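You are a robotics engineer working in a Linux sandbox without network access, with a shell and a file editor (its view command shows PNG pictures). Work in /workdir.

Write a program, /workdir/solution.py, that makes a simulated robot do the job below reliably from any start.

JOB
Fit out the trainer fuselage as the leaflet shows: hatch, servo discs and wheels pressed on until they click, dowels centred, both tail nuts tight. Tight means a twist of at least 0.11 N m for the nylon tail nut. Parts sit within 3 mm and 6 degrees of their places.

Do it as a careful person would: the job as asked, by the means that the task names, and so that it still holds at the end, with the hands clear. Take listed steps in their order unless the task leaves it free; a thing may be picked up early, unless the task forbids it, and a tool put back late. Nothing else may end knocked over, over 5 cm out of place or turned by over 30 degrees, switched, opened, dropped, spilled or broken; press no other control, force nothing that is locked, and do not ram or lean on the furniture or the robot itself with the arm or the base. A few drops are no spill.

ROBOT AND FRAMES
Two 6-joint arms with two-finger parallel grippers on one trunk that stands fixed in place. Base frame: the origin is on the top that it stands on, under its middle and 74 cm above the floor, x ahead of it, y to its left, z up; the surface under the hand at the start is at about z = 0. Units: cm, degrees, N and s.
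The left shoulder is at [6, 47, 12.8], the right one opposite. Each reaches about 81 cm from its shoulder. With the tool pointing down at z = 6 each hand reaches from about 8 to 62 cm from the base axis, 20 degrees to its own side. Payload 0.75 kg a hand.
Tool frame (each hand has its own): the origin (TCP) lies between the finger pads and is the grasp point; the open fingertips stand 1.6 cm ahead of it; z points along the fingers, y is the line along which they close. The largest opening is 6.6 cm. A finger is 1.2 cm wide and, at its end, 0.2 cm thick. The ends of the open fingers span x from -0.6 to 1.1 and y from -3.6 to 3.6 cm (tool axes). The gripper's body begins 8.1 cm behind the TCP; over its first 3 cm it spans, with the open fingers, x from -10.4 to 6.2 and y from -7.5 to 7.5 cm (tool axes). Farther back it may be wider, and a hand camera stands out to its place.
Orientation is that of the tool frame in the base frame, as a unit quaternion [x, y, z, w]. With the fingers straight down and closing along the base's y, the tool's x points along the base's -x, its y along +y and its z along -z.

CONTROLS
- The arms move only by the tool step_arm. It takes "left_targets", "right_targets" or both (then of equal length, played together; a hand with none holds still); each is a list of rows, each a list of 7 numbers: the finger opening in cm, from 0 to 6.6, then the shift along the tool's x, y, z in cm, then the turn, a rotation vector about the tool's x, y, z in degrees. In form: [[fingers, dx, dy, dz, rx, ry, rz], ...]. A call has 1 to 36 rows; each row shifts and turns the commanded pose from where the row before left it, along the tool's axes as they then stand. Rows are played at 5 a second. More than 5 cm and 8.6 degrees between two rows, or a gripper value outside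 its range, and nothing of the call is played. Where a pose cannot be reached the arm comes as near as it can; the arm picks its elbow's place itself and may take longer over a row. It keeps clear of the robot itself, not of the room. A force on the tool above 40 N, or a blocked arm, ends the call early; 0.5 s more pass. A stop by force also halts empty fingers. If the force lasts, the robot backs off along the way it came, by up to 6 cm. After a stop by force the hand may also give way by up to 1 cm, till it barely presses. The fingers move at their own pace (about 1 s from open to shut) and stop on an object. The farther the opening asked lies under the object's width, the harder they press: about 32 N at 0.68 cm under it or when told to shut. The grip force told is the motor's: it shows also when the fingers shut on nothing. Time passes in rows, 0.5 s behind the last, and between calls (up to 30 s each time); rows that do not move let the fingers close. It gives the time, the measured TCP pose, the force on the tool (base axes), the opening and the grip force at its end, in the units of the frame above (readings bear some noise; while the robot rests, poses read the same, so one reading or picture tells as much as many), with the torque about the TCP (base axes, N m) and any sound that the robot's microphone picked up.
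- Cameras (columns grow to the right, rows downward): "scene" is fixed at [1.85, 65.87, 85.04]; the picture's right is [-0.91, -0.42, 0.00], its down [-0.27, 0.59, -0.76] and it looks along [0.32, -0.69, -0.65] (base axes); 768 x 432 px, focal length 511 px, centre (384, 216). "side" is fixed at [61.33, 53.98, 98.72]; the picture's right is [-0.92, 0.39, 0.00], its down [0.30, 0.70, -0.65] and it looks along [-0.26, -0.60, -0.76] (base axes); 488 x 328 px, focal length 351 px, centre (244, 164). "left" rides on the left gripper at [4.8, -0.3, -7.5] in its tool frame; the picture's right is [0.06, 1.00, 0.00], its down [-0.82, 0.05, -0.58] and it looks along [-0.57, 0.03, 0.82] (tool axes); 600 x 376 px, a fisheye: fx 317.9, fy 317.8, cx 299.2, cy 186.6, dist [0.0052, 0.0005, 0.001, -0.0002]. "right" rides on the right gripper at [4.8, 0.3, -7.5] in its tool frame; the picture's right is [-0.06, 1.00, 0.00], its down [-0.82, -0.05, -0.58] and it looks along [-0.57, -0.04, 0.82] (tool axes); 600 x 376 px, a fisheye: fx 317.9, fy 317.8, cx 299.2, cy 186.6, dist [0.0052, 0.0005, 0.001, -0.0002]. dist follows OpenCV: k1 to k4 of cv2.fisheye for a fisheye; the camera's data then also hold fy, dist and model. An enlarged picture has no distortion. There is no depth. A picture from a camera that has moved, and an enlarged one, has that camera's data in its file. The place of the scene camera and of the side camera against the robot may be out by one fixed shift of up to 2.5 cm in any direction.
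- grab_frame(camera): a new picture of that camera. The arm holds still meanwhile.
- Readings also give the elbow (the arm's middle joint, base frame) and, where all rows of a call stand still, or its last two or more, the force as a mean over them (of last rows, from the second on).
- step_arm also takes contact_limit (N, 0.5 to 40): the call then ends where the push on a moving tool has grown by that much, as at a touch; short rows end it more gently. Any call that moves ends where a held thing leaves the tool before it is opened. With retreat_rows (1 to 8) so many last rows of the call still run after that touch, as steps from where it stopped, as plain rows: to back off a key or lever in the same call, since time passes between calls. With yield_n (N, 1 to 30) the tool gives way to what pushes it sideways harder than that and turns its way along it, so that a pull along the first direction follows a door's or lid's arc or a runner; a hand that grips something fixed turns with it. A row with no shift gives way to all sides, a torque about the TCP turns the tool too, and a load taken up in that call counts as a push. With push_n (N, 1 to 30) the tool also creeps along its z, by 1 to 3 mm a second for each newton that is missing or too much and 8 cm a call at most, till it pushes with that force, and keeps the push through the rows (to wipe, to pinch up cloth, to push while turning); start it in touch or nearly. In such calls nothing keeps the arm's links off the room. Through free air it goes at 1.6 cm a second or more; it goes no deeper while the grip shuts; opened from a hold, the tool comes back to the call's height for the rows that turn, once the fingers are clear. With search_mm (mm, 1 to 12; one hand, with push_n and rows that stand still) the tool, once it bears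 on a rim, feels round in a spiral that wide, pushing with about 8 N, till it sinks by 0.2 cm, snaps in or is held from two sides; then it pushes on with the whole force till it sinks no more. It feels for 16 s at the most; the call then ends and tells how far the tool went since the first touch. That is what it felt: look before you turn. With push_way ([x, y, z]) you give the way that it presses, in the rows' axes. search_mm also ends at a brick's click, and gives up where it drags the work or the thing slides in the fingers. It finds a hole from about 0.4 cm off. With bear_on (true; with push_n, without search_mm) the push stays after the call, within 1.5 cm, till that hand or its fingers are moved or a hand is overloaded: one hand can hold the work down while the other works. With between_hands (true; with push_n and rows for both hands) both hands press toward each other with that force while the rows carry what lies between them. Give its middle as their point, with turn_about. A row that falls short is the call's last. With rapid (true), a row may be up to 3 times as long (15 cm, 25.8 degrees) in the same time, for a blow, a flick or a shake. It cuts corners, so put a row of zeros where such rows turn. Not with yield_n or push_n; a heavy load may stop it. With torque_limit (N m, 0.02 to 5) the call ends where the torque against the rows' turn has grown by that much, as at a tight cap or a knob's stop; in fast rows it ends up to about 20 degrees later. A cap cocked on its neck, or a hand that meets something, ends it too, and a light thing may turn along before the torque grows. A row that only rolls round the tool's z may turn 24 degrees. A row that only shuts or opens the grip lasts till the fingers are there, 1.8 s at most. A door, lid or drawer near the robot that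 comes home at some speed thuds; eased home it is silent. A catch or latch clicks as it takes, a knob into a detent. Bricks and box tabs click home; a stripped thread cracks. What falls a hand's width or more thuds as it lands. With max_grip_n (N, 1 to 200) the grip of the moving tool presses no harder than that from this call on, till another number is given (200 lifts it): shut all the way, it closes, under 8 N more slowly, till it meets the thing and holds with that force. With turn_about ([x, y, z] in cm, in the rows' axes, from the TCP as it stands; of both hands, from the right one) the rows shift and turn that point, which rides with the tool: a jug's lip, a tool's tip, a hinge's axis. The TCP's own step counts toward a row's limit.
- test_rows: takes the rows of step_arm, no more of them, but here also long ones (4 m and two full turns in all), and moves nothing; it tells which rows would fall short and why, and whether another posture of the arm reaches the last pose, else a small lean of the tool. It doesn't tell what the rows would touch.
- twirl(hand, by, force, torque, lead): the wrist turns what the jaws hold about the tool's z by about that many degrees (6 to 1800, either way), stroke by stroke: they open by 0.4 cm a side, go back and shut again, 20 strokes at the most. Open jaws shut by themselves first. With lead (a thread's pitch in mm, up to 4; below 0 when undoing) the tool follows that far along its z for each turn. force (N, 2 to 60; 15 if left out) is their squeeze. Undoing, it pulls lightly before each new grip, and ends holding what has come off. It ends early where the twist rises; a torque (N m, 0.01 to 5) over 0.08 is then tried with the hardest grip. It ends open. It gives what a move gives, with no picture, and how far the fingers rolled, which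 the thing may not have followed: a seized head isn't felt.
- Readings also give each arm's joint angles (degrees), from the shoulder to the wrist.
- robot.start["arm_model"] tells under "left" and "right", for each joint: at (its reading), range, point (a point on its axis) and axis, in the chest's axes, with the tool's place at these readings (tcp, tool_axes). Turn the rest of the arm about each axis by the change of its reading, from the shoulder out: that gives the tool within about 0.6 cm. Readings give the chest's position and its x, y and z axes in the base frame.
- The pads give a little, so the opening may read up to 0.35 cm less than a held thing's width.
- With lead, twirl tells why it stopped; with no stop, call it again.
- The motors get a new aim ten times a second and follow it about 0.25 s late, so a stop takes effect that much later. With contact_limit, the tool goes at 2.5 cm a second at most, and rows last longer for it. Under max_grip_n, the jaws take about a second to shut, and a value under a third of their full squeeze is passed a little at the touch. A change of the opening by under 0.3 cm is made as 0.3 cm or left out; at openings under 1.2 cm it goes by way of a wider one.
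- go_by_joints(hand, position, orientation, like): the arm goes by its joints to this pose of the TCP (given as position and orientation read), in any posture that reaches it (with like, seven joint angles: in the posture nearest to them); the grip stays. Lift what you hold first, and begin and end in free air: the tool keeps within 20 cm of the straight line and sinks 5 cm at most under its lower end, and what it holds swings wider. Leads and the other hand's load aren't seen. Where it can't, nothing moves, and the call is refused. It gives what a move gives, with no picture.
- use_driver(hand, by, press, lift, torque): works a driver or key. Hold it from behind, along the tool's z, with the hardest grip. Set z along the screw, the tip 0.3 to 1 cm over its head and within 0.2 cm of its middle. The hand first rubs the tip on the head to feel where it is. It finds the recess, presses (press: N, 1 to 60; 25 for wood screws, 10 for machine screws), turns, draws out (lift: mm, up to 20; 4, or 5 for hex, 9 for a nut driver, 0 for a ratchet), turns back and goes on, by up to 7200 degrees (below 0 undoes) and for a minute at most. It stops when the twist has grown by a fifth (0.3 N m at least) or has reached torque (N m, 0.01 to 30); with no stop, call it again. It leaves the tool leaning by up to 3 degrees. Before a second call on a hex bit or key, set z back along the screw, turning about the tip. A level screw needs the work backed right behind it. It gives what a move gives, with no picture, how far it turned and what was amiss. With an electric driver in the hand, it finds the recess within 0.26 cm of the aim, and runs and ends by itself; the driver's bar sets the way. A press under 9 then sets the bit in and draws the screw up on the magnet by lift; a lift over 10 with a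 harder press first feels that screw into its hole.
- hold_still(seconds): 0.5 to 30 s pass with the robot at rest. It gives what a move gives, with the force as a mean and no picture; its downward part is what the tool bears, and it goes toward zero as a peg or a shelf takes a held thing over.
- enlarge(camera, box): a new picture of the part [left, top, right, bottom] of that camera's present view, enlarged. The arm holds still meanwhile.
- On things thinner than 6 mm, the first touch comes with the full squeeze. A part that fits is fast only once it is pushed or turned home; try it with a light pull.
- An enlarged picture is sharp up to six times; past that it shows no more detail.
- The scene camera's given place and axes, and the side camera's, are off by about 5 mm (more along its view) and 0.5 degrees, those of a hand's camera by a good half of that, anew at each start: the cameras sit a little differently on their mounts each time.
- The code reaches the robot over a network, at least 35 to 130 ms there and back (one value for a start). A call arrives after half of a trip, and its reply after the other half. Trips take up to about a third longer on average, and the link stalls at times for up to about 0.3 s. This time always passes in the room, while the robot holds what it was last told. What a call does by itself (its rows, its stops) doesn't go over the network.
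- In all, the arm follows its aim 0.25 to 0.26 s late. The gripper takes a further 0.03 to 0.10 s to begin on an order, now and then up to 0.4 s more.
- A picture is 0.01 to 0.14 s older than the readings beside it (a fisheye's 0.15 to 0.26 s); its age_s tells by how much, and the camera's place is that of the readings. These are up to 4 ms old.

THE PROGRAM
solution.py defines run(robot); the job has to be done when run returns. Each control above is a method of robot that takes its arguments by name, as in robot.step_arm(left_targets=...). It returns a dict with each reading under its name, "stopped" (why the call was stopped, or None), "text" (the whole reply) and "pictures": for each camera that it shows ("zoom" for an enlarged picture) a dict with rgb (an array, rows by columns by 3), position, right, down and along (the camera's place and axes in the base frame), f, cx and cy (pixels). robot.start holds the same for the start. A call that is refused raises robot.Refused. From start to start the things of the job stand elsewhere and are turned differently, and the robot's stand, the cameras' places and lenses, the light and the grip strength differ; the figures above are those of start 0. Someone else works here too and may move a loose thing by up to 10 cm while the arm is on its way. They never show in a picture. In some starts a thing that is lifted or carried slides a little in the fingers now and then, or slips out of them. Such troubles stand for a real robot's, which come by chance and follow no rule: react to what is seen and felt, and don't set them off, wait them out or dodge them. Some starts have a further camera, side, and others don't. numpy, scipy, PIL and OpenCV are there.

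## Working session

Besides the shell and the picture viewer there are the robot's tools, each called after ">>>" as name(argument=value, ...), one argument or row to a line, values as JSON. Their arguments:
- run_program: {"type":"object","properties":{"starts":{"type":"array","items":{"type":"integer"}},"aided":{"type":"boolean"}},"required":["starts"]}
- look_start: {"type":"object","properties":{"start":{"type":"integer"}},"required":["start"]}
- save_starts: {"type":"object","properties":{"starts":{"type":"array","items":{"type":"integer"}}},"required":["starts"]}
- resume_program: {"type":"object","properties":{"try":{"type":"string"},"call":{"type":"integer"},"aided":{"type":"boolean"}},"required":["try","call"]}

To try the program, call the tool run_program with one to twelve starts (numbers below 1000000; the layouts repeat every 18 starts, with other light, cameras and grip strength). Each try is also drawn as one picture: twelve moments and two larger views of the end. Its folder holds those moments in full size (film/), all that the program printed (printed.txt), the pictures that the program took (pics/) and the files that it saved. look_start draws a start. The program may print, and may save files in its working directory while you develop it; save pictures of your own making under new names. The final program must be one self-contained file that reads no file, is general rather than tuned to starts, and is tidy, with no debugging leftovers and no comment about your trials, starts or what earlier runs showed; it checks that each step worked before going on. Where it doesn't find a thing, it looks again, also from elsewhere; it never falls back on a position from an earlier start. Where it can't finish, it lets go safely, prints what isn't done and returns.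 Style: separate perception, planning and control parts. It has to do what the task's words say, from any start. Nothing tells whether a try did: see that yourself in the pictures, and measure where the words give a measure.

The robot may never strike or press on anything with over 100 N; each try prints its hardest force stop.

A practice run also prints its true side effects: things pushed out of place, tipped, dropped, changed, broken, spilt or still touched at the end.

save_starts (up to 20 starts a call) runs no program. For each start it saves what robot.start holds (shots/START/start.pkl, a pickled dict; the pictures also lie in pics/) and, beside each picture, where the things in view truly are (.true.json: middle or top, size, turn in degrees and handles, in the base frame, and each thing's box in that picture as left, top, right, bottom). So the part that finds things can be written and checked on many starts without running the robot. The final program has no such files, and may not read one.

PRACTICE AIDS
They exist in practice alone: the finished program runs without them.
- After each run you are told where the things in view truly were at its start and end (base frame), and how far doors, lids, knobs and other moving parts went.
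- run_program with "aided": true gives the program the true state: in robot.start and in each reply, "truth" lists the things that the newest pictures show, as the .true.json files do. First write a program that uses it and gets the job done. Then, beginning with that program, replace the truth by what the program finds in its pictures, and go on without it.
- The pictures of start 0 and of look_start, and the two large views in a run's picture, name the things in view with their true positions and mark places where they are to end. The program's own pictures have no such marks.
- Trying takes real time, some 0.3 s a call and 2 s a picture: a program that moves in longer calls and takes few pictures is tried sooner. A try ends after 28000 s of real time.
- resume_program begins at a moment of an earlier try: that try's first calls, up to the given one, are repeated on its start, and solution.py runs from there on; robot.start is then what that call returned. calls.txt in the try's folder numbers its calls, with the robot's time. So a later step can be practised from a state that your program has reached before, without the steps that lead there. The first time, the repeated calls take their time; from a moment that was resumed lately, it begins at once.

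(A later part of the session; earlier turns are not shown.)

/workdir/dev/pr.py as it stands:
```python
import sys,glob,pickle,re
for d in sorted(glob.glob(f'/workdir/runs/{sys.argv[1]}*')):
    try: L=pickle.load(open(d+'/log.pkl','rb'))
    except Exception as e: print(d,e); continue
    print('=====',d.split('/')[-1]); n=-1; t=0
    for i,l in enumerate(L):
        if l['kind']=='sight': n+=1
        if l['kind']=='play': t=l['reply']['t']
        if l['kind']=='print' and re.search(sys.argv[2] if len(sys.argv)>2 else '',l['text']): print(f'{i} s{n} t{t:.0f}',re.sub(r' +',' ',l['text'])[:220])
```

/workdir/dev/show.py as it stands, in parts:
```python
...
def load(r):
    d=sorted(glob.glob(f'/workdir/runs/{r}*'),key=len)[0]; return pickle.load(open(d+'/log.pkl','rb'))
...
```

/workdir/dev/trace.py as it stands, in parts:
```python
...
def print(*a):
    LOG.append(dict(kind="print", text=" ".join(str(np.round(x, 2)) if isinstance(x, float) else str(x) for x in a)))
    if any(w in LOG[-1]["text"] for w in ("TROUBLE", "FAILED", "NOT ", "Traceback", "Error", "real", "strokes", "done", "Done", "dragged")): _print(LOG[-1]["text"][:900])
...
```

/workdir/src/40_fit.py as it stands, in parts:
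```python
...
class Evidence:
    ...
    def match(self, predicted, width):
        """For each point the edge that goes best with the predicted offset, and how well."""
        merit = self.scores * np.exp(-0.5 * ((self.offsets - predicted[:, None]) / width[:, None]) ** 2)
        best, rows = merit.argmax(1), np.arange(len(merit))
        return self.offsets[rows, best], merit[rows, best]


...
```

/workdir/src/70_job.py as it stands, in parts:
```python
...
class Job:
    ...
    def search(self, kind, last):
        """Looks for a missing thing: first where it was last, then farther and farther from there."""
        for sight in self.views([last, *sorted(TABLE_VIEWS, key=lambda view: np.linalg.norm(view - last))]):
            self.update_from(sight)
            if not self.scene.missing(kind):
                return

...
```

```bash
cd /workdir && cat runs/038_start53/calls.txt | cut -c1-400; cat src/15_arm.py; cat > /tmp/a.py <<'EOF'
import pickle,numpy as np
np.set_printoptions(precision=2,suppress=True,linewidth=200)
L=pickle.load(open('/workdir/runs/038_start53/log.pkl','rb'))
for l in L:
    if l['kind']=='play': print('play',l['by'],l['side'],l['n'],l['joints'],l['aim'],l['reply'][l['side']+'_joint angles'],l['reply']['text'][:150])
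    elif l['kind']=='sight': print('sight',l['side'],l['state'][:3])
    elif l['kind']=='fit': print('fit',l['by'],l['name'],round(l['quality'],2),l['count'],round(l['surprise'],1))
    else: print(l['kind'],str(l.get('text'))[:100])
EOF
python /tmp/a.py
```

```text
1 2.5 s go_by_joints
2 5.4 s step_arm
3 5.5 s enlarge
4 9.9 s step_arm
5 10.0 s enlarge
6 14.2 s step_arm


# ======================================================================================================
# KINEMATICS
# ======================================================================================================
class Kinematics:
    """Waist, shoulder, elbow and a roll-pitch-roll wrist, with the lengths and limits of the robot's arm model."""

    def __init__(self, start, side):
        model, joints = start["arm_model"][side], [0, 1, 3, 4, 5, 6]
        points = np.array(model["point"])
        upper = points[3] - points[1]
        self.shoulder = points[1] + [0, 0, start["chest position"][2]]
        self.lengths = np.linalg.norm([upper, points[5] - points[3], model["tcp"] - points[5]], axis=1)
        self.bend = np.degrees(np.arctan2(np.cross(UP, upper) @ model["axis"][1], upper[2])) - model["at"][1]
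        self.limits = np.array(model["range"])[joints]

    def frames(self, joints):
        """The frames of the six joints, then the tool's."""
        upper = self.lengths[0] * np.array([np.sin(np.radians(self.bend)), 0, np.cos(np.radians(self.bend))])
        links = [self.shoulder, 0 * UP, upper, self.lengths[1] * UP, 0 * UP, 0 * UP]
        frames = [np.eye(4)]
        for link, axis, angle in zip(links, "zyyzyz", joints):
            frames.append(frames[-1] @ pose(link) @ spin(axis, angle))
        return frames[1:] + [frames[-1] @ shift(z=self.lengths[2])]

    def tool(self, joints):
        return self.frames(joints)[-1]

    def twists(self, joints):
        """The motion of the tool, as a twist in the base frame, for one degree of each joint (columns)."""
        axes = [(frame[:3, 3], frame[:3, "xyz".index(axis)]) for frame, axis in zip(self.frames(joints), "zyyzyz")]
        return np.radians([np.r_[np.cross(point, axis), axis] for point, axis in axes]).T

    def solve(self, tools):
        """Joint angles for tool poses, with the elbow up and the wrist bent down; NaN where they are too far."""
        upper, fore, hand = self.lengths
        x, y, z = np.moveaxis(tools[..., :3, 3] - hand * tools[..., :3, 2] - self.shoulder, -1, 0)
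        waist, distance = np.arctan2(y, x), np.sqrt(x * x + y * y + z * z)
        with np.errstate(invalid="ignore"):
            fold = np.arccos((distance ** 2 - upper ** 2 - fore ** 2) / (2 * upper * fore))
        raised = np.arctan2(np.hypot(x, y), z) - np.arctan2(fore * np.sin(fold), upper + fore * np.cos(fold))
        c, s, cp, sp = np.cos(waist), np.sin(waist), np.cos(raised + fold), np.sin(raised + fold)
        forearm = np.moveaxis(np.array([[c * cp, s * cp, -sp], [-s, c, 0 * c], [c * sp, s * sp, cp]]), (0, 1), (-2, -1))
        w = forearm @ tools[..., :3, :3]
        wrist = np.arctan2(w[..., 1, 2], w[..., 0, 2]), np.arccos(w[..., 2, 2].clip(-1, 1)), np.arctan2(w[..., 2, 1], -w[..., 2, 0])
        return np.degrees(np.stack([waist, raised, fold, *wrist], axis=-1)) + [0, -self.bend, self.bend, 0, 0, 0]

    @staticmethod
    def sweep(first, second):
        """Roughly how many centimetres the hand travels between two sets of joint angles."""
        return np.linalg.norm((second - first) * [0.85, 0.85, 0.7, 0.35, 0.35, 0.2])

    def slack(self, joints):
        """Degrees left to the nearest joint limit, stretched elbow or straight wrist; below zero out of reach."""
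        low = np.maximum(self.limits[:, 0], [-110, -180, self.bend + 12, -110, 14, -180])
        high = np.minimum(self.limits[:, 1], [110, 180, 165, 110, 180, 180])
        return np.nan_to_num(np.minimum(joints - low, high - joints).min(-1), nan=-90)
send None
play survey/find_fuselage/look_at/move/go/travel/follow right 9 [45.22 10.05 52.23  0.02 97.75  0.11] [44.96  9.79 51.02 -0.   97.63 -0.2 ] [45.2, 10.0, 0.0, 52.3, 0.0, 97.7, 0.1] t: 5.4
left_position: [28.7, 3.67, 27.98]
left_orientation: [0.003, 1.0, 0.01, -0.005]
left_force: [0.1, 0.1, 1.8]
left_moment: [0.06, 0.04, -0.04]
le
sight right [42.65 12.83 89.62]
fit run/run/survey/find_fuselage/fix_on_fingers/teach fingers 0.76 417 1.0
fit run/run/survey/find_fuselage/fix_on_fuselage/teach fuselage 0.78 642 0.0
play survey/find_fuselage/look_at/move/go/travel/follow right 12 [ 15.33   5.9   55.56  -2.56 108.2   -0.82] [ 15.     4.83  54.86  -2.58 108.53  -1.14] [15.3, 5.9, 0.0, 55.6, -2.5, 108.2, -0.9] t: 9.9
left_position: [28.73, 3.62, 27.95]
left_orientation: [0.003, 1.0, 0.009, -0.004]
left_force: [0.0, -0.1, 0.4]
left_moment: [0.03, 0.04, -0.01]
sight right [43.39 13.23 89.87]
fit run/run/survey/find_fuselage/fix_on_fingers/teach fingers 0.79 418 0.4
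fit run/run/survey/find_fuselage/fix_on_fuselage/teach fuselage 0.84 501 1.5
play find_fuselage/look_at/move/park/go/travel/follow right 17 [ 14.82 -28.17 104.02   0.11  99.74   0.24] [ 14.66 -28.77 103.92   0.15  99.84   0.2 ] [14.9, -28.1, 0.0, 104.0, 0.1, 99.8, 0.3] t: 14.2
left_position: [28.75, 3.57, 27.74]
left_orientation: [0.003, 1.0, 0.011, -0.005]
left_force: [0.4, -0.7, 0.5]
left_moment: [0.05, 0.06, -0.01
print AX_OPENING)
    ~~~~~~~~~^^^^^^^^^^^^^^^^^^^^^^^^^^^^^^^^^^^^^
  File "solution.py", line 2161, in m
print real 25 cpu 5
```

```bash
cd /workdir && cat > /tmp/a.py <<'EOF'
import pickle,numpy as np,glob
np.set_printoptions(precision=2,suppress=True,linewidth=200)
L=pickle.load(open('/workdir/runs/038_start53/log.pkl','rb'))
for l in L:
    if l['kind']=='play': print(l['reply']['left_joint angles'],l['reply']['left_position'],l['reply']['left_orientation'])
for d in sorted(glob.glob('/workdir/runs/03[148]*')):
    L=pickle.load(open(d+'/log.pkl','rb'))
    l=next(l for l in L if l['kind']=='play'); print(d[-11:],l['reply']['left_joint angles'],l['reply']['left_position'])
EOF
python /tmp/a.py; head -c 600 runs/038_start53/printed.txt
```

```text
[62.3, 42.6, 0.0, 12.6, 0.1, 126.0, 62.0] [28.7, 3.67, 27.98] [0.003, 1.0, 0.01, -0.005]
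[62.3, 42.8, 0.0, 12.4, 0.1, 125.9, 62.0] [28.73, 3.62, 27.95] [0.003, 1.0, 0.009, -0.004]
[62.3, 42.9, 0.0, 12.6, 0.0, 125.9, 62.0] [28.75, 3.57, 27.74] [0.003, 1.0, 0.011, -0.005]
031_start19 [-0.4, -27.9, 0.0, 103.8, 0.2, 100.3, -0.4] [27.65, 47.06, 29.46]
031_start20 [0.2, -28.0, 0.0, 103.8, -0.1, 100.3, -0.1] [27.62, 46.97, 29.49]
031_start21 [0.2, -28.0, 0.0, 104.0, -0.1, 99.9, 0.2] [27.72, 46.99, 29.42]
031_start22 [0.5, -27.9, 0.0, 103.8, -0.1, 100.3, 0.1] [27.66, 46.85, 29.48]
031_start23 [-0.3, -28.1, 0.0, 104.0, -0.1, 100.2, -0.3] [27.57, 47.16, 29.43]
031_start24 [-0.1, -28.1, 0.0, 104.0, 0.0, 100.1, 0.0] [27.64, 47.02, 29.47]
031_start25 [0.0, -28.1, 0.0, 103.8, 0.0, 100.1, 0.1] [27.63, 46.99, 29.54]
031_start26 [-0.1, -28.2, 0.0, 104.0, 0.0, 100.0, -0.2] [27.61, 47.01, 29.46]
031_start27 [0.0, -28.0, 0.0, 103.9, 0.0, 99.8, 0.2] [27.79, 46.99, 29.46]
031_start28 [0.0, -28.1, 0.0, 103.9, 0.1, 100.1, -0.1] [27.67, 47.0, 29.52]
031_start29 [-0.4, -28.1, 0.0, 103.8, -0.1, 100.3, -0.2] [27.58, 47.16, 29.53]
031_start30 [0.4, -27.9, 0.0, 103.8, -0.1, 100.4, 0.4] [27.63, 46.89, 29.48]
034_start19 [-0.3, -28.1, 0.0, 104.0, 0.1, 100.1, -0.3] [27.63, 47.06, 29.44]
034_start31 [-0.3, -28.2, 0.0, 103.9, 0.1, 100.1, -0.4] [27.62, 47.08, 29.57]
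034_start32 [-0.4, -28.1, 0.0, 103.9, 0.3, 100.0, -0.5] [27.68, 47.1, 29.49]
034_start33 [-0.3, -28.1, 0.0, 104.0, 0.1, 100.3, -0.1] [27.54, 47.08, 29.44]
034_start34 [-0.1, -28.0, 0.0, 104.1, 0.0, 99.9, -0.2] [27.71, 47.03, 29.35]
034_start35 [0.0, -28.2, 0.0, 103.8, 0.2, 100.2, 0.0] [27.58, 46.94, 29.59]
034_start36 [0.2, -27.9, 0.0, 103.8, -0.1, 100.2, 0.1] [27.68, 46.97, 29.53]
034_start37 [0.0, -27.9, 0.0, 103.9, 0.2, 100.3, -0.1] [27.66, 46.97, 29.47]
034_start38 [0.0, -27.9, 0.0, 103.7, -0.1, 100.3, 0.0] [27.68, 47.01, 29.5]
034_start39 [-0.2, -27.9, 0.0, 103.8, -0.1, 100.2, -0.2] [27.68, 47.1, 29.47]
034_start40 [0.2, -28.1, 0.0, 104.0, 0.0, 100.2, -0.2] [27.62, 46.92, 29.44]
034_start41 [0.0, -28.1, 0.0, 104.1, -0.1, 100.0, 0.2] [27.63, 47.03, 29.38]
038_start42 [-0.1, -28.0, 0.0, 103.9, 0.0, 100.1, -0.1] [27.67, 47.06, 29.47]
038_start43 [0.0, -28.3, 0.0, 104.3, 0.1, 99.9, 0.0] [27.57, 46.95, 29.4]
038_start44 [0.0, -28.2, 0.0, 104.2, 0.2, 99.8, 0.0] [27.67, 46.93, 29.38]
038_start45 [-0.8, -27.9, 0.0, 103.8, 0.2, 100.3, -0.8] [27.63, 47.22, 29.47]
038_start46 [-0.1, -28.0, 0.0, 103.9, 0.0, 100.3, -0.1] [27.59, 47.03, 29.49]
038_start47 [0.0, -28.2, 0.0, 104.0, -0.1, 100.0, 0.1] [27.63, 47.04, 29.47]
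038_start48 [0.2, -27.9, 0.0, 104.0, 0.0, 100.1, -0.1] [27.63, 46.94, 29.36]
038_start49 [0.1, -27.8, 0.0, 103.6, -0.1, 100.6, -0.1] [27.62, 46.98, 29.57]
038_start50 [0.0, -28.1, 0.0, 104.1, 0.1, 99.8, -0.1] [27.72, 46.97, 29.43]
038_start51 [-0.2, -27.8, 0.0, 103.8, 0.2, 100.2, -0.1] [27.7, 47.02, 29.42]
038_start52 [0.2, -28.1, 0.0, 103.7, 0.1, 100.3, 0.3] [27.59, 46.91, 29.59]
038_start53 [62.3, 42.6, 0.0, 12.6, 0.1, 126.0, 62.0] [28.7, 3.67, 27.98]
AX_OPENING)
    ~~~~~~~~~^^^^^^^^^^^^^^^^^^^^^^^^^^^^^^^^^^^^^
  File "solution.py", line 2161, in move
    self.go(hand, joints, opening)
    ~~~~~~~^^^^^^^^^^^^^^^^^^^^^^^
  File "solution.py", line 2149, in go
    hand.travel(self.planner.route(hand.side, hand.joints, joints, balls, hand.load))
                ~~~~~~~~~~~~~~~~~~^^^^^^^^^^^^^^^^^^^^^^^^^^^^^^^^^^^^^^^^^^^^^^^^^^
  File "solution.py", line 1651, in route
    if afresh and free(start, goal, margin):
                  ~~~~^^^^^^^^^^^^^^^^^^^^^
  File "solution.py", line 1633, in free
    count = int(arm.sweep(first, last) / 1.2
```

View /workdir/runs/038_start53/film.png

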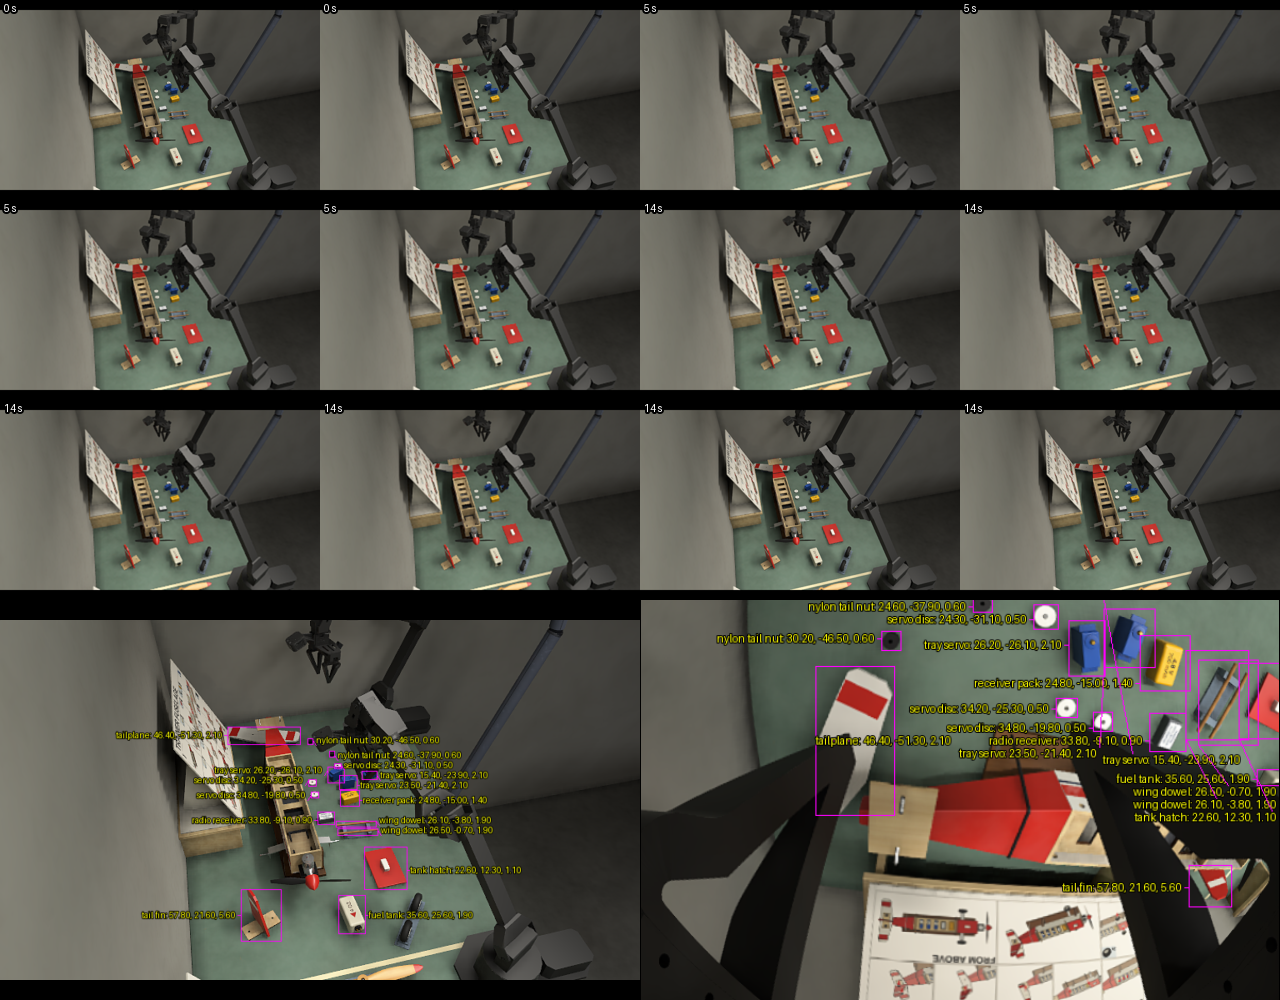

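```bash
cd /workdir && cat > /tmp/a.py <<'EOF'
import pickle,numpy as np,glob
np.set_printoptions(precision=2,suppress=True,linewidth=200)
for d in sorted(glob.glob('/workdir/shots/*'),key=lambda s:int(s.split('/')[-1])):
    s=pickle.load(open(d+'/start.pkl','rb'))
    print(d.split('/')[-1],s['left_position'],s['left_joint angles'],s['right_position'],s['right_joint angles'])
print(s['arm_model'])
EOF
python /tmp/a.py; ls runs/038_start53 runs/038_start53/pics
```

```text
0 [39.63, 46.93, 27.47] [0.1, -3.2, 0.0, 84.8, -0.1, 99.4, 0.1] [31.54, -33.23, 28.16] [28.3, -11.7, 0.0, 92.5, 0.1, 100.2, 28.2]
1 [30.02, 46.9, 32.41] [0.3, -19.1, 0.0, 91.0, -0.1, 109.0, 0.3] [24.69, -33.92, 34.82] [35.0, -19.7, 0.0, 86.7, 0.0, 113.9, 34.9]
2 [28.5, 4.78, 27.92] [61.9, 32.9, 0.0, 31.1, 0.0, 117.2, 61.6] [39.62, -47.02, 27.52] [0.0, -3.0, 0.0, 84.6, -0.1, 99.6, 0.2]
3 [28.0, 7.35, 28.0] [61.0, 23.6, 0.0, 46.7, 0.1, 110.8, 60.6] [29.5, -19.49, 28.1] [49.5, 2.2, 0.0, 77.2, 0.1, 101.7, 49.1]
4 [29.99, 47.1, 32.37] [-0.2, -19.1, 0.0, 91.1, 0.0, 109.0, -0.4] [25.98, -32.87, 35.47] [35.2, -16.2, 0.0, 82.3, 0.1, 114.8, 35.1]
5 [39.59, 46.94, 27.51] [0.2, -3.1, 0.0, 84.7, -0.1, 99.6, 0.2] [32.28, -26.68, 28.12] [37.7, -3.7, 0.0, 84.2, 0.0, 100.7, 37.6]
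6 [28.06, 6.91, 27.9] [61.2, 25.0, 0.0, 44.7, 0.0, 111.6, 60.8] [28.86, -20.47, 28.14] [49.3, -0.2, 0.0, 80.0, -0.1, 101.2, 49.0]
7 [39.6, 46.96, 27.42] [0.2, -3.1, 0.0, 84.8, -0.1, 99.4, -0.3] [33.93, -32.67, 28.18] [27.1, -7.2, 0.0, 87.9, 0.0, 100.3, 26.9]
8 [28.28, 6.14, 27.98] [61.4, 27.6, 0.0, 40.2, 0.0, 113.4, 61.1] [33.51, -25.09, 28.13] [38.6, 0.1, 0.0, 79.7, 0.0, 101.3, 38.3]
9 [28.92, 3.54, 27.85] [62.2, 36.2, 0.0, 25.2, 0.0, 117.9, 61.7] [31.93, -27.06, 28.21] [37.5, -4.8, 0.0, 85.2, 0.1, 100.6, 37.1]
10 [39.58, 46.9, 27.52] [0.3, -3.1, 0.0, 84.6, -0.1, 99.7, 0.0] [37.81, -35.3, 28.15] [20.2, -2.5, 0.0, 82.7, -0.1, 100.8, 20.1]
11 [30.02, 46.95, 32.38] [0.3, -19.1, 0.0, 91.1, -0.2, 109.0, 0.0] [27.68, -22.11, 31.95] [48.9, -2.4, 0.0, 75.2, 0.1, 108.2, 48.6]
12 [28.27, 5.98, 27.93] [61.5, 28.2, 0.0, 39.3, 0.1, 113.8, 61.2] [28.91, -20.35, 28.1] [49.3, 0.1, 0.0, 79.8, 0.0, 101.3, 49.0]
13 [28.13, 6.54, 27.94] [61.3, 26.2, 0.0, 42.7, 0.0, 112.4, 61.0] [29.99, -18.7, 28.06] [49.7, 4.1, 0.0, 74.9, 0.1, 102.2, 49.3]
14 [28.64, 3.75, 27.92] [62.3, 39.5, 0.0, 18.9, 0.1, 122.8, 61.9] [33.47, -25.03, 28.08] [38.6, 0.2, 0.0, 79.7, 0.0, 101.3, 38.4]
15 [29.99, 46.98, 32.33] [0.1, -19.1, 0.0, 91.2, -0.1, 109.0, -0.1] [30.73, -28.5, 34.8] [36.9, -4.6, 0.0, 71.9, -0.1, 113.6, 36.6]
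16 [28.4, 5.45, 27.93] [61.7, 30.1, 0.0, 36.0, 0.1, 115.2, 61.3] [29.83, -18.99, 31.55] [49.5, 5.2, 0.0, 66.5, 0.1, 109.4, 49.3]
17 [28.21, 6.43, 27.88] [61.3, 26.7, 0.0, 42.0, 0.1, 112.7, 60.9] [28.89, -20.37, 28.08] [49.2, 0.1, 0.0, 79.8, 0.2, 101.3, 49.0]
34 [28.04, 7.1, 27.96] [61.1, 24.5, 0.0, 45.5, 0.1, 111.3, 60.7] [29.73, -19.15, 28.09] [49.6, 3.1, 0.0, 76.2, 0.1, 102.0, 49.3]
{'left': {'at': [61.09, 24.46, 0.0, 45.49, 0.06, 111.32, 60.75], 'range': [[-175.0, 175.0], [-104.0, 70.0], [0.0, 0.0], [2.0, 178.0], [-175.0, 175.0], [-105.0, 126.0], [-175.0, 175.0]], 'point': [[6.0, 47.0, -4.8], [6.0, 47.0, 0.0], [6.0, 47.0, 0.0], [14.63, 31.38, 24.84], [23.71, 14.93, 31.7], [28.25, 6.71, 35.13], [28.13, 6.91, 24.65]], 'axis': [[0.0, 0.0, -1.0], [0.8753, 0.4835, 0.0], [0.0, 0.0, 0.0], [0.8753, 0.4835, 0.0], [-0.4542, 0.8223, -0.3428], [0.8755, 0.4832, -0.0009], [0.0116, -0.0191, 0.9998]], 'slides': [False, False, False, False, False, False, False], 'tcp': [28.03, 7.09, 15.16], 'tool_axes': [[-0.9999, 0.0053, 0.0109], [0.0055, 0.9998, 0.019], [-0.0108, 0.019, -0.9998]]}, 'right': {'at': [49.56, 3.05, 0.0, 76.17, 0.07, 101.97, 49.28], 'range': [[-175.0, 175.0], [-104.0, 70.0], [0.0, 0.0], [2.0, 178.0], [-175.0, 175.0], [-105.0, 126.0], [-175.0, 175.0]], 'point': [[6.0, -47.0, -4.8], [6.0, -47.0, 0.0], [6.0, -47.0, 0.0], [10.89, -41.26, 29.64], [23.64, -26.31, 33.39], [30.01, -18.83, 35.26], [29.86, -18.99, 24.78]], 'axis': [[0.0, 0.0, 1.0], [-0.7611, 0.6487, 0.0], [0.0, 0.0, 0.0], [-0.7611, 0.6487, 0.0], [0.6372, 0.7476, 0.1871], [-0.7612, 0.6485, 0.0013], [-0.0144, -0.015, -0.9998]], 'slides': [False, False, False, False, False, False, False], 'tcp': [29.73, -19.13, 15.29], 'tool_axes': [[-0.9999, -0.0042, 0.0137], [-0.0044, 0.9999, -0.0149], [-0.0136, -0.015, -0.9998]]}}
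runs/038_start53:
calls.txt
film
film.png
log.pkl
pics
printed.txt
solution.py

runs/038_start53/pics:
000_left.json
000_left.png
000_right.json
000_right.png
000_scene.json
000_scene.png
000_side.json
000_side.png
004_zoom.json
004_zoom.png
006_zoom.json
006_zoom.png
```

```bash
cd /workdir && cat > /tmp/a.py <<'EOF'
import pickle,numpy as np,glob,re
for d in sorted(glob.glob('/workdir/runs/038*')):
    L=pickle.load(open(d+'/log.pkl','rb'))
    T=[l['text'] for l in L if l['kind']=='print']
    tries={}
    for t in T:
        m=re.match(r'(.*) try (\d+)',t)
        if m: tries[m[1]]=max(tries.get(m[1],0),int(m[2]))
    snaps=sum(1 for l in L if l['kind']=='play' and l['reply'].get('heard'))
    heard=[str(l['reply'].get('heard'))[:30] for l in L if l['kind']=='play' and l['reply'].get('heard')]
    print(d[-7:],'retries',{k:v for k,v in tries.items() if v},'heard',len(heard),set(heard))
    print('    ',[re.sub(r' short, aside| angle','',t) for t in T if 'wheel seen' in t or 'dowel seen' in t])
    print('     maxF',max(np.linalg.norm(l['reply'][l['side']+'_force']) for l in L if l['kind']=='play').round(1),'thread',sum(t.startswith('thread') for t in T),'lowq',[re.sub(r' short, aside| angle','',t) for t in T if (m:=re.search(r' seen ([\d.]+) short',t)) and float(m[1])<0.55])
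EOF
python /tmp/a.py
```

```text
start42 retries {'tank': 1, 'servo 1': 1} heard 6 {'snap'}
     ['front dowel seen 0.74 0.06 0.09 0.47', 'rear dowel seen 0.84 0.02 0.06 0.67', 'right wheel seen 0.92 0.1 0.07 2.04', 'left wheel seen 0.94 0.08 0.01 0.52']
     maxF 26.9 thread 2 lowq []
start43 retries {'front dowel': 1} heard 6 {'snap'}
     ['front dowel seen 0.77 0.1 0.09 0.53', 'rear dowel seen 0.92 -0.07 0.09 0.12', 'right wheel seen 0.87 0.1 0.03 1.26', 'left wheel seen 0.96 0.12 0.03 1.24']
     maxF 26.3 thread 4 lowq []
start44 retries {} heard 6 {'snap'}
     ['front dowel seen 0.74 0.02 0.08 0.59', 'rear dowel seen 0.8 0.01 0.08 0.43', 'right wheel seen 0.88 0.09 0.05 1.27', 'left wheel seen 0.92 0.08 0.02 0.53']
     maxF 23.9 thread 2 lowq []
start45 retries {'right wheel': 1} heard 6 {'snap'}
     ['front dowel seen 0.65 0.18 0.05 0.27', 'rear dowel seen 0.82 0.07 0.06 0.51', 'right wheel seen 0.9 0.1 0.05 1.82', 'left wheel seen 0.94 0.07 0.04 1.27']
     maxF 30.4 thread 2 lowq []
start46 retries {'right wheel': 1} heard 6 {'snap'}
     ['front dowel seen 0.7 0.05 0.05 0.4', 'rear dowel seen 0.81 -0.06 0.07 0.49', 'right wheel seen 0.92 0.1 0.05 3.11', 'left wheel seen 0.96 0.06 0.02 0.84']
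     maxF 26.1 thread 2 lowq []
start47 retries {} heard 6 {'snap'}
     ['front dowel seen 0.74 -0.08 0.03 0.29', 'rear dowel seen 0.8 -0.04 0.07 0.57', 'right wheel seen 0.89 0.09 0.04 3.05', 'left wheel seen 0.94 0.07 0.05 0.99']
     maxF 26.2 thread 2 lowq []
start48 retries {'right tail nut': 1} heard 6 {'snap'}
     ['front dowel seen 0.73 0.05 0.04 0.36', 'rear dowel seen 0.8 -0.11 0.07 0.44', 'right wheel seen 0.88 0.09 0.03 1.86', 'left wheel seen 0.92 0.09 0.04 0.94']
     maxF 23.1 thread 2 lowq []
start49 retries {} heard 6 {'snap'}
     ['front dowel seen 0.76 -0.01 0.09 0.54', 'rear dowel seen 0.75 0.05 0.07 0.37', 'right wheel seen 0.89 0.11 0.08 2.06', 'left wheel seen 0.91 0.1 0.02 0.66']
     maxF 24.2 thread 2 lowq []
start50 retries {'servo disc 2': 1} heard 6 {'snap'}
     ['front dowel seen 0.72 0.01 0.09 0.56', 'rear dowel seen 0.81 0.04 0.07 0.46', 'right wheel seen 0.88 0.1 0.03 1.04', 'left wheel seen 0.9 0.1 0.02 1.64']
     maxF 28.3 thread 2 lowq []
start51 retries {'tank': 1, 'servo 3': 1} heard 6 {'snap'}
     ['front dowel seen 0.68 -0.0 0.06 0.55', 'rear dowel seen 0.83 0.05 0.09 0.55', 'right wheel seen 0.77 0.32 0.24 3.8', 'left wheel seen 0.97 0.09 0.01 1.71']
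     maxF 27.3 thread 2 lowq []
start52 retries {} heard 6 {'snap'}
     ['front dowel seen 0.72 0.04 0.08 0.47', 'rear dowel seen 0.82 -0.02 0.07 0.57', 'right wheel seen 0.87 0.1 0.08 1.29', 'left wheel seen 0.93 0.1 0.1 1.07']
     maxF 26.0 thread 4 lowq []
start53 retries {} heard 0 set()
     []
     maxF 11.5 thread 0 lowq []
```

>>> save_starts(
  starts=[1000,1001,1002,1003,1004,1005,1006,1007,1008,1009,1010,1011,1012,1013,1014,1015,1016,1017,1018,1019],
)

```text
shots/1000: start.pkl, pics/000_scene.true.json, pics/000_right.true.json, pics/000_left.true.json, pics/000_side.true.json
shots/1001: start.pkl, pics/000_scene.true.json, pics/000_right.true.json, pics/000_left.true.json, pics/000_side.true.json
shots/1002: start.pkl, pics/000_scene.true.json, pics/000_right.true.json, pics/000_left.true.json, pics/000_side.true.json
shots/1003: start.pkl, pics/000_scene.true.json, pics/000_right.true.json, pics/000_left.true.json, pics/000_side.true.json
shots/1004: start.pkl, pics/000_scene.true.json, pics/000_right.true.json, pics/000_left.true.json, pics/000_side.true.json
shots/1005: start.pkl, pics/000_scene.true.json, pics/000_right.true.json, pics/000_left.true.json, pics/000_side.true.json
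shots/1006: start.pkl, pics/000_scene.true.json, pics/000_right.true.json, pics/000_left.true.json, pics/000_side.true.json
shots/1007: start.pkl, pics/000_scene.true.json, pics/000_right.true.json, pics/000_left.true.json, pics/000_side.true.json
shots/1008: start.pkl, pics/000_scene.true.json, pics/000_right.true.json, pics/000_left.true.json, pics/000_side.true.json
shots/1009: start.pkl, pics/000_scene.true.json, pics/000_right.true.json, pics/000_left.true.json, pics/000_side.true.json
shots/1010: start.pkl, pics/000_scene.true.json, pics/000_right.true.json, pics/000_left.true.json, pics/000_side.true.json
shots/1011: start.pkl, pics/000_scene.true.json, pics/000_right.true.json, pics/000_left.true.json, pics/000_side.true.json
shots/1012: start.pkl, pics/000_scene.true.json, pics/000_right.true.json, pics/000_left.true.json, pics/000_side.true.json
shots/1013: start.pkl, pics/000_scene.true.json, pics/000_right.true.json, pics/000_left.true.json, pics/000_side.true.json
shots/1014: start.pkl, pics/000_scene.true.json, pics/000_right.true.json, pics/000_left.true.json, pics/000_side.true.json
shots/1015: start.pkl, pics/000_scene.true.json, pics/000_right.true.json, pics/000_left.true.json, pics/000_side.true.json
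shots/1016: start.pkl, pics/000_scene.true.json, pics/000_right.true.json, pics/000_left.true.json, pics/000_side.true.json
shots/1017: start.pkl, pics/000_scene.true.json, pics/000_right.true.json, pics/000_left.true.json, pics/000_side.true.json
shots/1018: start.pkl, pics/000_scene.true.json, pics/000_right.true.json, pics/000_left.true.json, pics/000_side.true.json
shots/1019: start.pkl, pics/000_scene.true.json, pics/000_right.true.json, pics/000_left.true.json, pics/000_side.true.json
```

```bash
cd /workdir && cat > /tmp/a.py <<'EOF'
import pickle,numpy as np,glob
for d in sorted(glob.glob('/workdir/shots/1???')):
    s=pickle.load(open(d+'/start.pkl','rb'))
    print(d.split('/')[-1],s['left_position'],s['left_joint angles'][3],s['right_position'],s['right_joint angles'][3], list(s['pictures']))
EOF
python /tmp/a.py; python dev/pr.py 038_start51 'wheel|press|light|rubbed|wiggled|down' | tail -22 | cut -c1-170
```

```text
1000 [39.57, 46.9, 27.53] 84.7 [38.49, -38.94, 28.13] 83.6 ['scene', 'right', 'left', 'side']
1001 [28.3, 5.83, 27.9] 38.7 [33.37, -25.25, 28.11] 80.1 ['scene', 'right', 'left', 'side']
1002 [28.61, 4.17, 27.92] 24.3 [28.17, -21.46, 32.63] 71.4 ['scene', 'right', 'left', 'side']
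1003 [39.58, 47.09, 27.35] 85.0 [33.39, -25.13, 28.09] 80.0 ['scene', 'right', 'left', 'side']
1004 [28.36, 5.3, 27.93] 35.1 [29.09, -20.08, 28.09] 79.0 ['scene', 'right', 'left', 'side']
1005 [28.46, 5.15, 27.91] 33.9 [29.1, -20.17, 28.13] 79.1 ['scene', 'right', 'left', 'side']
1006 [28.38, 5.51, 27.92] 36.2 [29.5, -19.51, 28.14] 77.2 ['scene', 'right', 'left', 'side']
1007 [39.58, 46.88, 27.58] 84.5 [31.97, -26.92, 28.16] 85.0 ['scene', 'right', 'left', 'side']
1008 [30.03, 46.96, 32.44] 91.0 [26.41, -32.51, 35.45] 81.4 ['scene', 'right', 'left', 'side']
1009 [29.99, 46.89, 32.39] 91.1 [32.76, -43.55, 33.12] 84.3 ['scene', 'right', 'left', 'side']
1010 [28.61, 4.07, 27.94] 23.8 [39.64, -47.0, 27.56] 84.5 ['scene', 'right', 'left', 'side']
1011 [27.77, 8.09, 28.0] 50.2 [30.83, -17.27, 31.93] 59.5 ['scene', 'right', 'left', 'side']
1012 [30.01, 47.12, 32.38] 91.1 [31.29, -37.98, 31.16] 89.5 ['scene', 'right', 'left', 'side']
1013 [39.64, 46.98, 29.98] 78.7 [29.28, -29.98, 30.63] 87.2 ['scene', 'right', 'left', 'side']
1014 [27.95, 7.35, 27.89] 47.0 [33.12, -25.57, 28.11] 81.1 ['scene', 'right', 'left', 'side']
1015 [29.98, 46.98, 32.36] 91.2 [33.81, -38.41, 31.38] 84.8 ['scene', 'right', 'left', 'side']
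1016 [28.41, 5.47, 27.96] 35.8 [29.25, -19.92, 28.12] 78.3 ['scene', 'right', 'left', 'side']
1017 [39.59, 46.84, 27.35] 85.0 [29.15, -19.96, 28.09] 78.7 ['scene', 'right', 'left', 'side']
1018 [30.02, 46.98, 32.38] 91.1 [32.95, -29.64, 31.5] 78.4 ['scene', 'right', 'left', 'side']
1019 [39.57, 46.93, 27.36] 85.0 [32.7, -26.12, 28.16] 82.6 ['scene', 'right', 'left', 'side']
570 s64 t444 rubbed [0.02 0.06 0.24] 
572 s64 t447 press 0.45 [-0.02 0.11 0.13] [0.6, 0.1, 16.6] snap
620 s69 t483 light [ 0.09 -0. 0.56] 
623 s69 t493 rubbed [-0.1 0.04 0.3 ] 
625 s69 t496 press 0.45 [-0.08 0.05 0.26] [-1.5, 0.0, 16.2] 
627 s69 t499 press 0.72 [-0.09 0.08 0.13] [-3.3, -3.3, 21.2] snap
1090 s121 t817 wiggled [-0.04 -0.09 -0.68]
1365 s134 t1326 wheel grip miss [-0.02 0.05 -0.13] width -0.07 tilt 3.95 left 33.0
1383 s136 t1346 down [ 0.08 -0.1 -0.21] [2.1, -0.4, 2.7]
1393 s137 t1346 right wheel try 0 miss [ 0.04 0.11 -0.03]
1405 s138 t1359 right wheel short 0.38 
1407 s138 t1362 press 0.45 [-0.03 -0.31 0.05] [12.9, 1.2, -3.2] 
1409 s138 t1365 press 0.72 [ 0.02 -0.21 0.03] [16.4, 2.6, -4.7] snap
1416 s139 t1370 right wheel seen 0.77 short, aside 0.32 0.24 angle 3.8
1433 s140 t1388 wheel grip miss [ 0.1 -0.03 -0. ] width -0.11 tilt 21.6 left 33.0
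1451 s142 t1406 down [ 0.08 -0.02 0.04] [0.3, -1.7, 2.0]
1461 s143 t1406 left wheel try 0 miss [-0.02 -0.14 -0.02]
1465 s143 t1414 wiggled [ 0.05 -0.96 0.03]
1476 s144 t1423 left wheel short 0.26 
1478 s144 t1426 press 0.45 [-0.08 0.24 -0.02] [-11.5, -4.3, 5.4] 
1480 s144 t1428 press 0.72 [-0.07 -0.05 0.04] [-20.3, -1.9, 0.3] snap
1487 s145 t1435 left wheel seen 0.97 short, aside 0.09 0.01 angle 1.71
```

View /workdir/runs/038_start51/film.png

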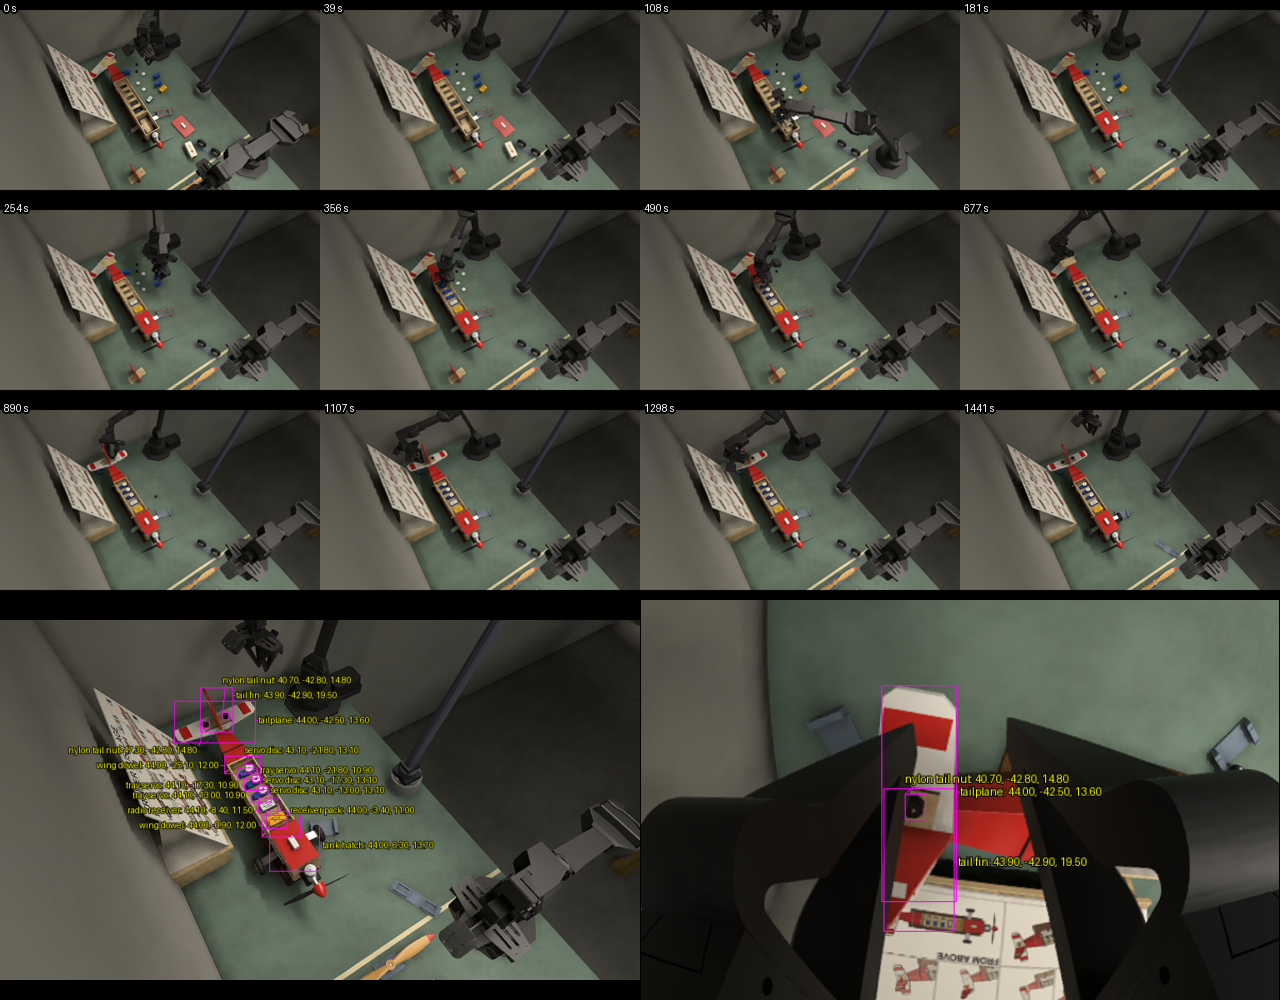

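```bash
cd /workdir && sed -n 1,60p dev/show.py; python dev/show.py 038_start51 p 139 2>&1 | tail -8
```

```text
exec(open('/workdir/dev/common.py').read())
KN={k.name:k for k in [FUSELAGE,*KIT]}
def load(r):
    d=sorted(glob.glob(f'/workdir/runs/{r}*'),key=len)[0]; return pickle.load(open(d+'/log.pkl','rb'))
def pic(L,n):
    s=[l for l in L if l['kind']=='sight'][n]; return Picture({**s['data'],'rgb':cv2.imdecode(s['data']['rgb'],1)})
def overlay(L,n,gamma=0.8):
    p=pic(L,n); s=[l for l in L if l['kind']=='sight'][n]; img=(255*(p.rgb/255.)**gamma).astype(np.uint8)
    for l in L:
        if l['kind']=='fit' and l['sight']==n:
            sol=KN[l['name']].solids if l['name'] in KN else finger_shape(s['opening'])
            img=draw(p,placed(sol,l['pose']),img=img,count=300,col=(255,0,255) if l['name']!='fuselage' else (0,255,0))
    img=np.ascontiguousarray(img[::-1,::-1]); cv2.putText(img,str(n),(5,20),0,.7,(255,255,0),2); return img
def text(L,a=0,b=9999):
    for i,l in enumerate(L):
        if not a<=i<b: continue
        by='/'.join(l.get('by','').split('/')[-3:])
        if l['kind']=='play':
            r=l['reply']; s=l['side']; T=l['tool']
            print(i,f"t{r['t']} {s[0]} {by} n{l['n']}",l['options'] or '','tip',apply(T,[.3,0,1.6]),'lag',l['joints']-l['aim'],''.join('-+'[int(w>0)] for w in l['ways']),'F',np.array(r[s+'_force']),f"o{r[s+'_gripper_width']}",r['stopped'] or '',r.get('heard') or '')
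        elif l['kind']=='fit':
            d=inverse(l['guess'])@l['pose']; c=KN[l['name']].centre if l['name'] in KN and l['name']!='fuselage' else inverse(l['guess'])[:3,:]@[0,0,12,1]
            print(i,f"  fit s{l['sight']} {l['name']} q{l['quality']:.2f} n{l['count']} s{l['surprise']:.1f} d",apply(d,c)-c,np.degrees(turn_vector(d)))
        elif l['kind']=='send': print(i,f"t{l['t']} send",'cmd',(l['aim']-l['lag'])[:3],'aim',l['aim'][:3],'err',l['joints']-l['aim'],''.join('-+'[int(w>0)] for w in l['ways']),'bias',l['bias'][:3],'tip',apply(l['tool'],[.3,0,1.6]))
        elif l['kind']=='checkpoint': print(i,'==',l['name'],'call',l['call'])
        elif l['kind']=='call': print(i,l['name'],l['args'],l['reply']['text'][:l['reply']['text'].find('t: ')][:400],l['reply'].get('heard'))
        elif l['kind']=='homed': print(i,'  homed',l['miss'])
        elif l['kind']=='print': print(i,'>>',l['text'][:200])
if __name__=='__main__':
    L=load(sys.argv[1])
    if len(sys.argv)>2 and sys.argv[2]=='p': 
        ns=list(map(int,sys.argv[3:])); sheet([overlay(L,n) for n in ns],'/workdir/v/a.png',3 if len(ns)!=4 else 2,1 if len(ns)<=6 else .8,rot=False)
    else: text(L,*map(int,sys.argv[2:]))
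```

View /workdir/v/a.png

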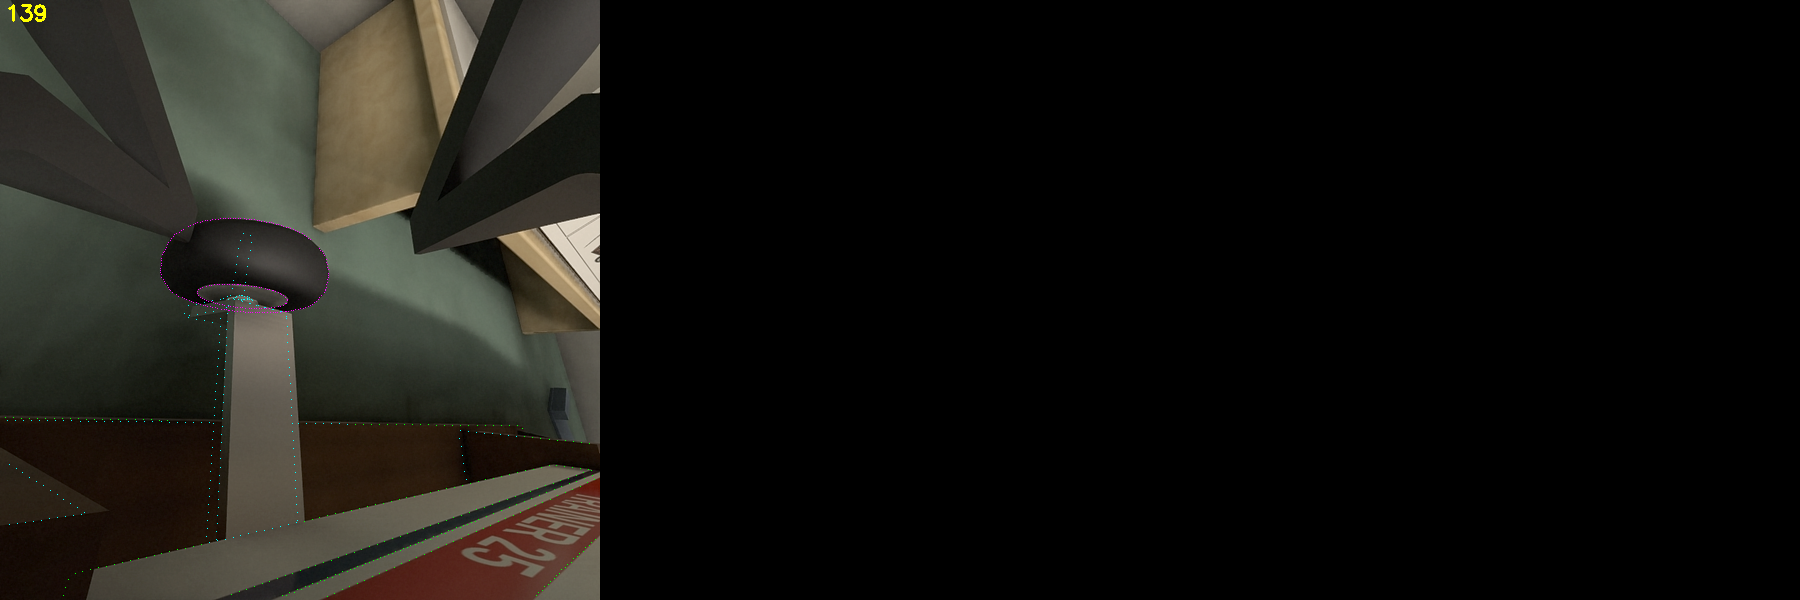

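```bash
cd /workdir && python dev/show.py 038_start51 1405 1420 | cut -c1-220
```

```text
1405 >> right wheel short 0.38 
1406 t1362.0 l wiggle/wiggle/push n11  tip [ -9.72 -10.07   3.84] lag [ 4.43  1.64  0.41  0.86 -1.66  0.12] --+--+ F [12.9  1.2 -3.2] o5.28  
1407 >> press 0.45 [-0.03 -0.31  0.05] [12.9, 1.2, -3.2] 
1408 t1364.7 l wiggle/wiggle/push n11  tip [-9.66 -9.97  3.82] lag [ 7.02  1.54 -0.12  1.34 -2.   -0.01] --+--+ F [16.4  2.6 -4.7] o5.28  snap
1409 >> press 0.72 [ 0.02 -0.21  0.03] [16.4, 2.6, -4.7] snap
1410 t1366.1 l drive_home/press/push n3  tip [-9.7  -9.99  3.79] lag [ 0.15  2.11  0.69  0.39  0.18 -0.07] --+--+ F [ 8.6 -5.7 -1.7] o5.28  
1411 t1367.0 l carry_out/carry_out/set_fingers n1  tip [ -9.72 -10.07   3.82] lag [ 0.15  1.93  1.06  0.23 -0.33  0.15] --+--+ F [10.5 -6.  -1.4] o6.12  
1412 t1370.4 l leave/trace/follow n9  tip [ -9.03 -10.52   7.13] lag [ 0.33  2.03  2.23  0.11 -0.61  0.98] +--++- F [ 0.3  0.6 -4.2] o6.12  
1414   fit s139 fuselage q0.70 n734 s7.3 d [ 0.14 -0.21  0.24] [-0.19  0.18 -0.01]
1415   fit s139 wheel q0.77 n214 s2.7 d [0.21 0.08 0.12] [ 5.65 -2.1  -0.12]
1416 >> right wheel seen 0.77 short, aside 0.32 0.24 angle 3.8
1417 == left wheel call 736
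1418 t1380.3 l go/travel/follow n31  tip [22.09 23.28  7.92] lag [ 0.2   0.84  0.02 -0.09 -0.25 -0.46] --++++ F [ 4.2 -4.  -0.4] o6.61  
```

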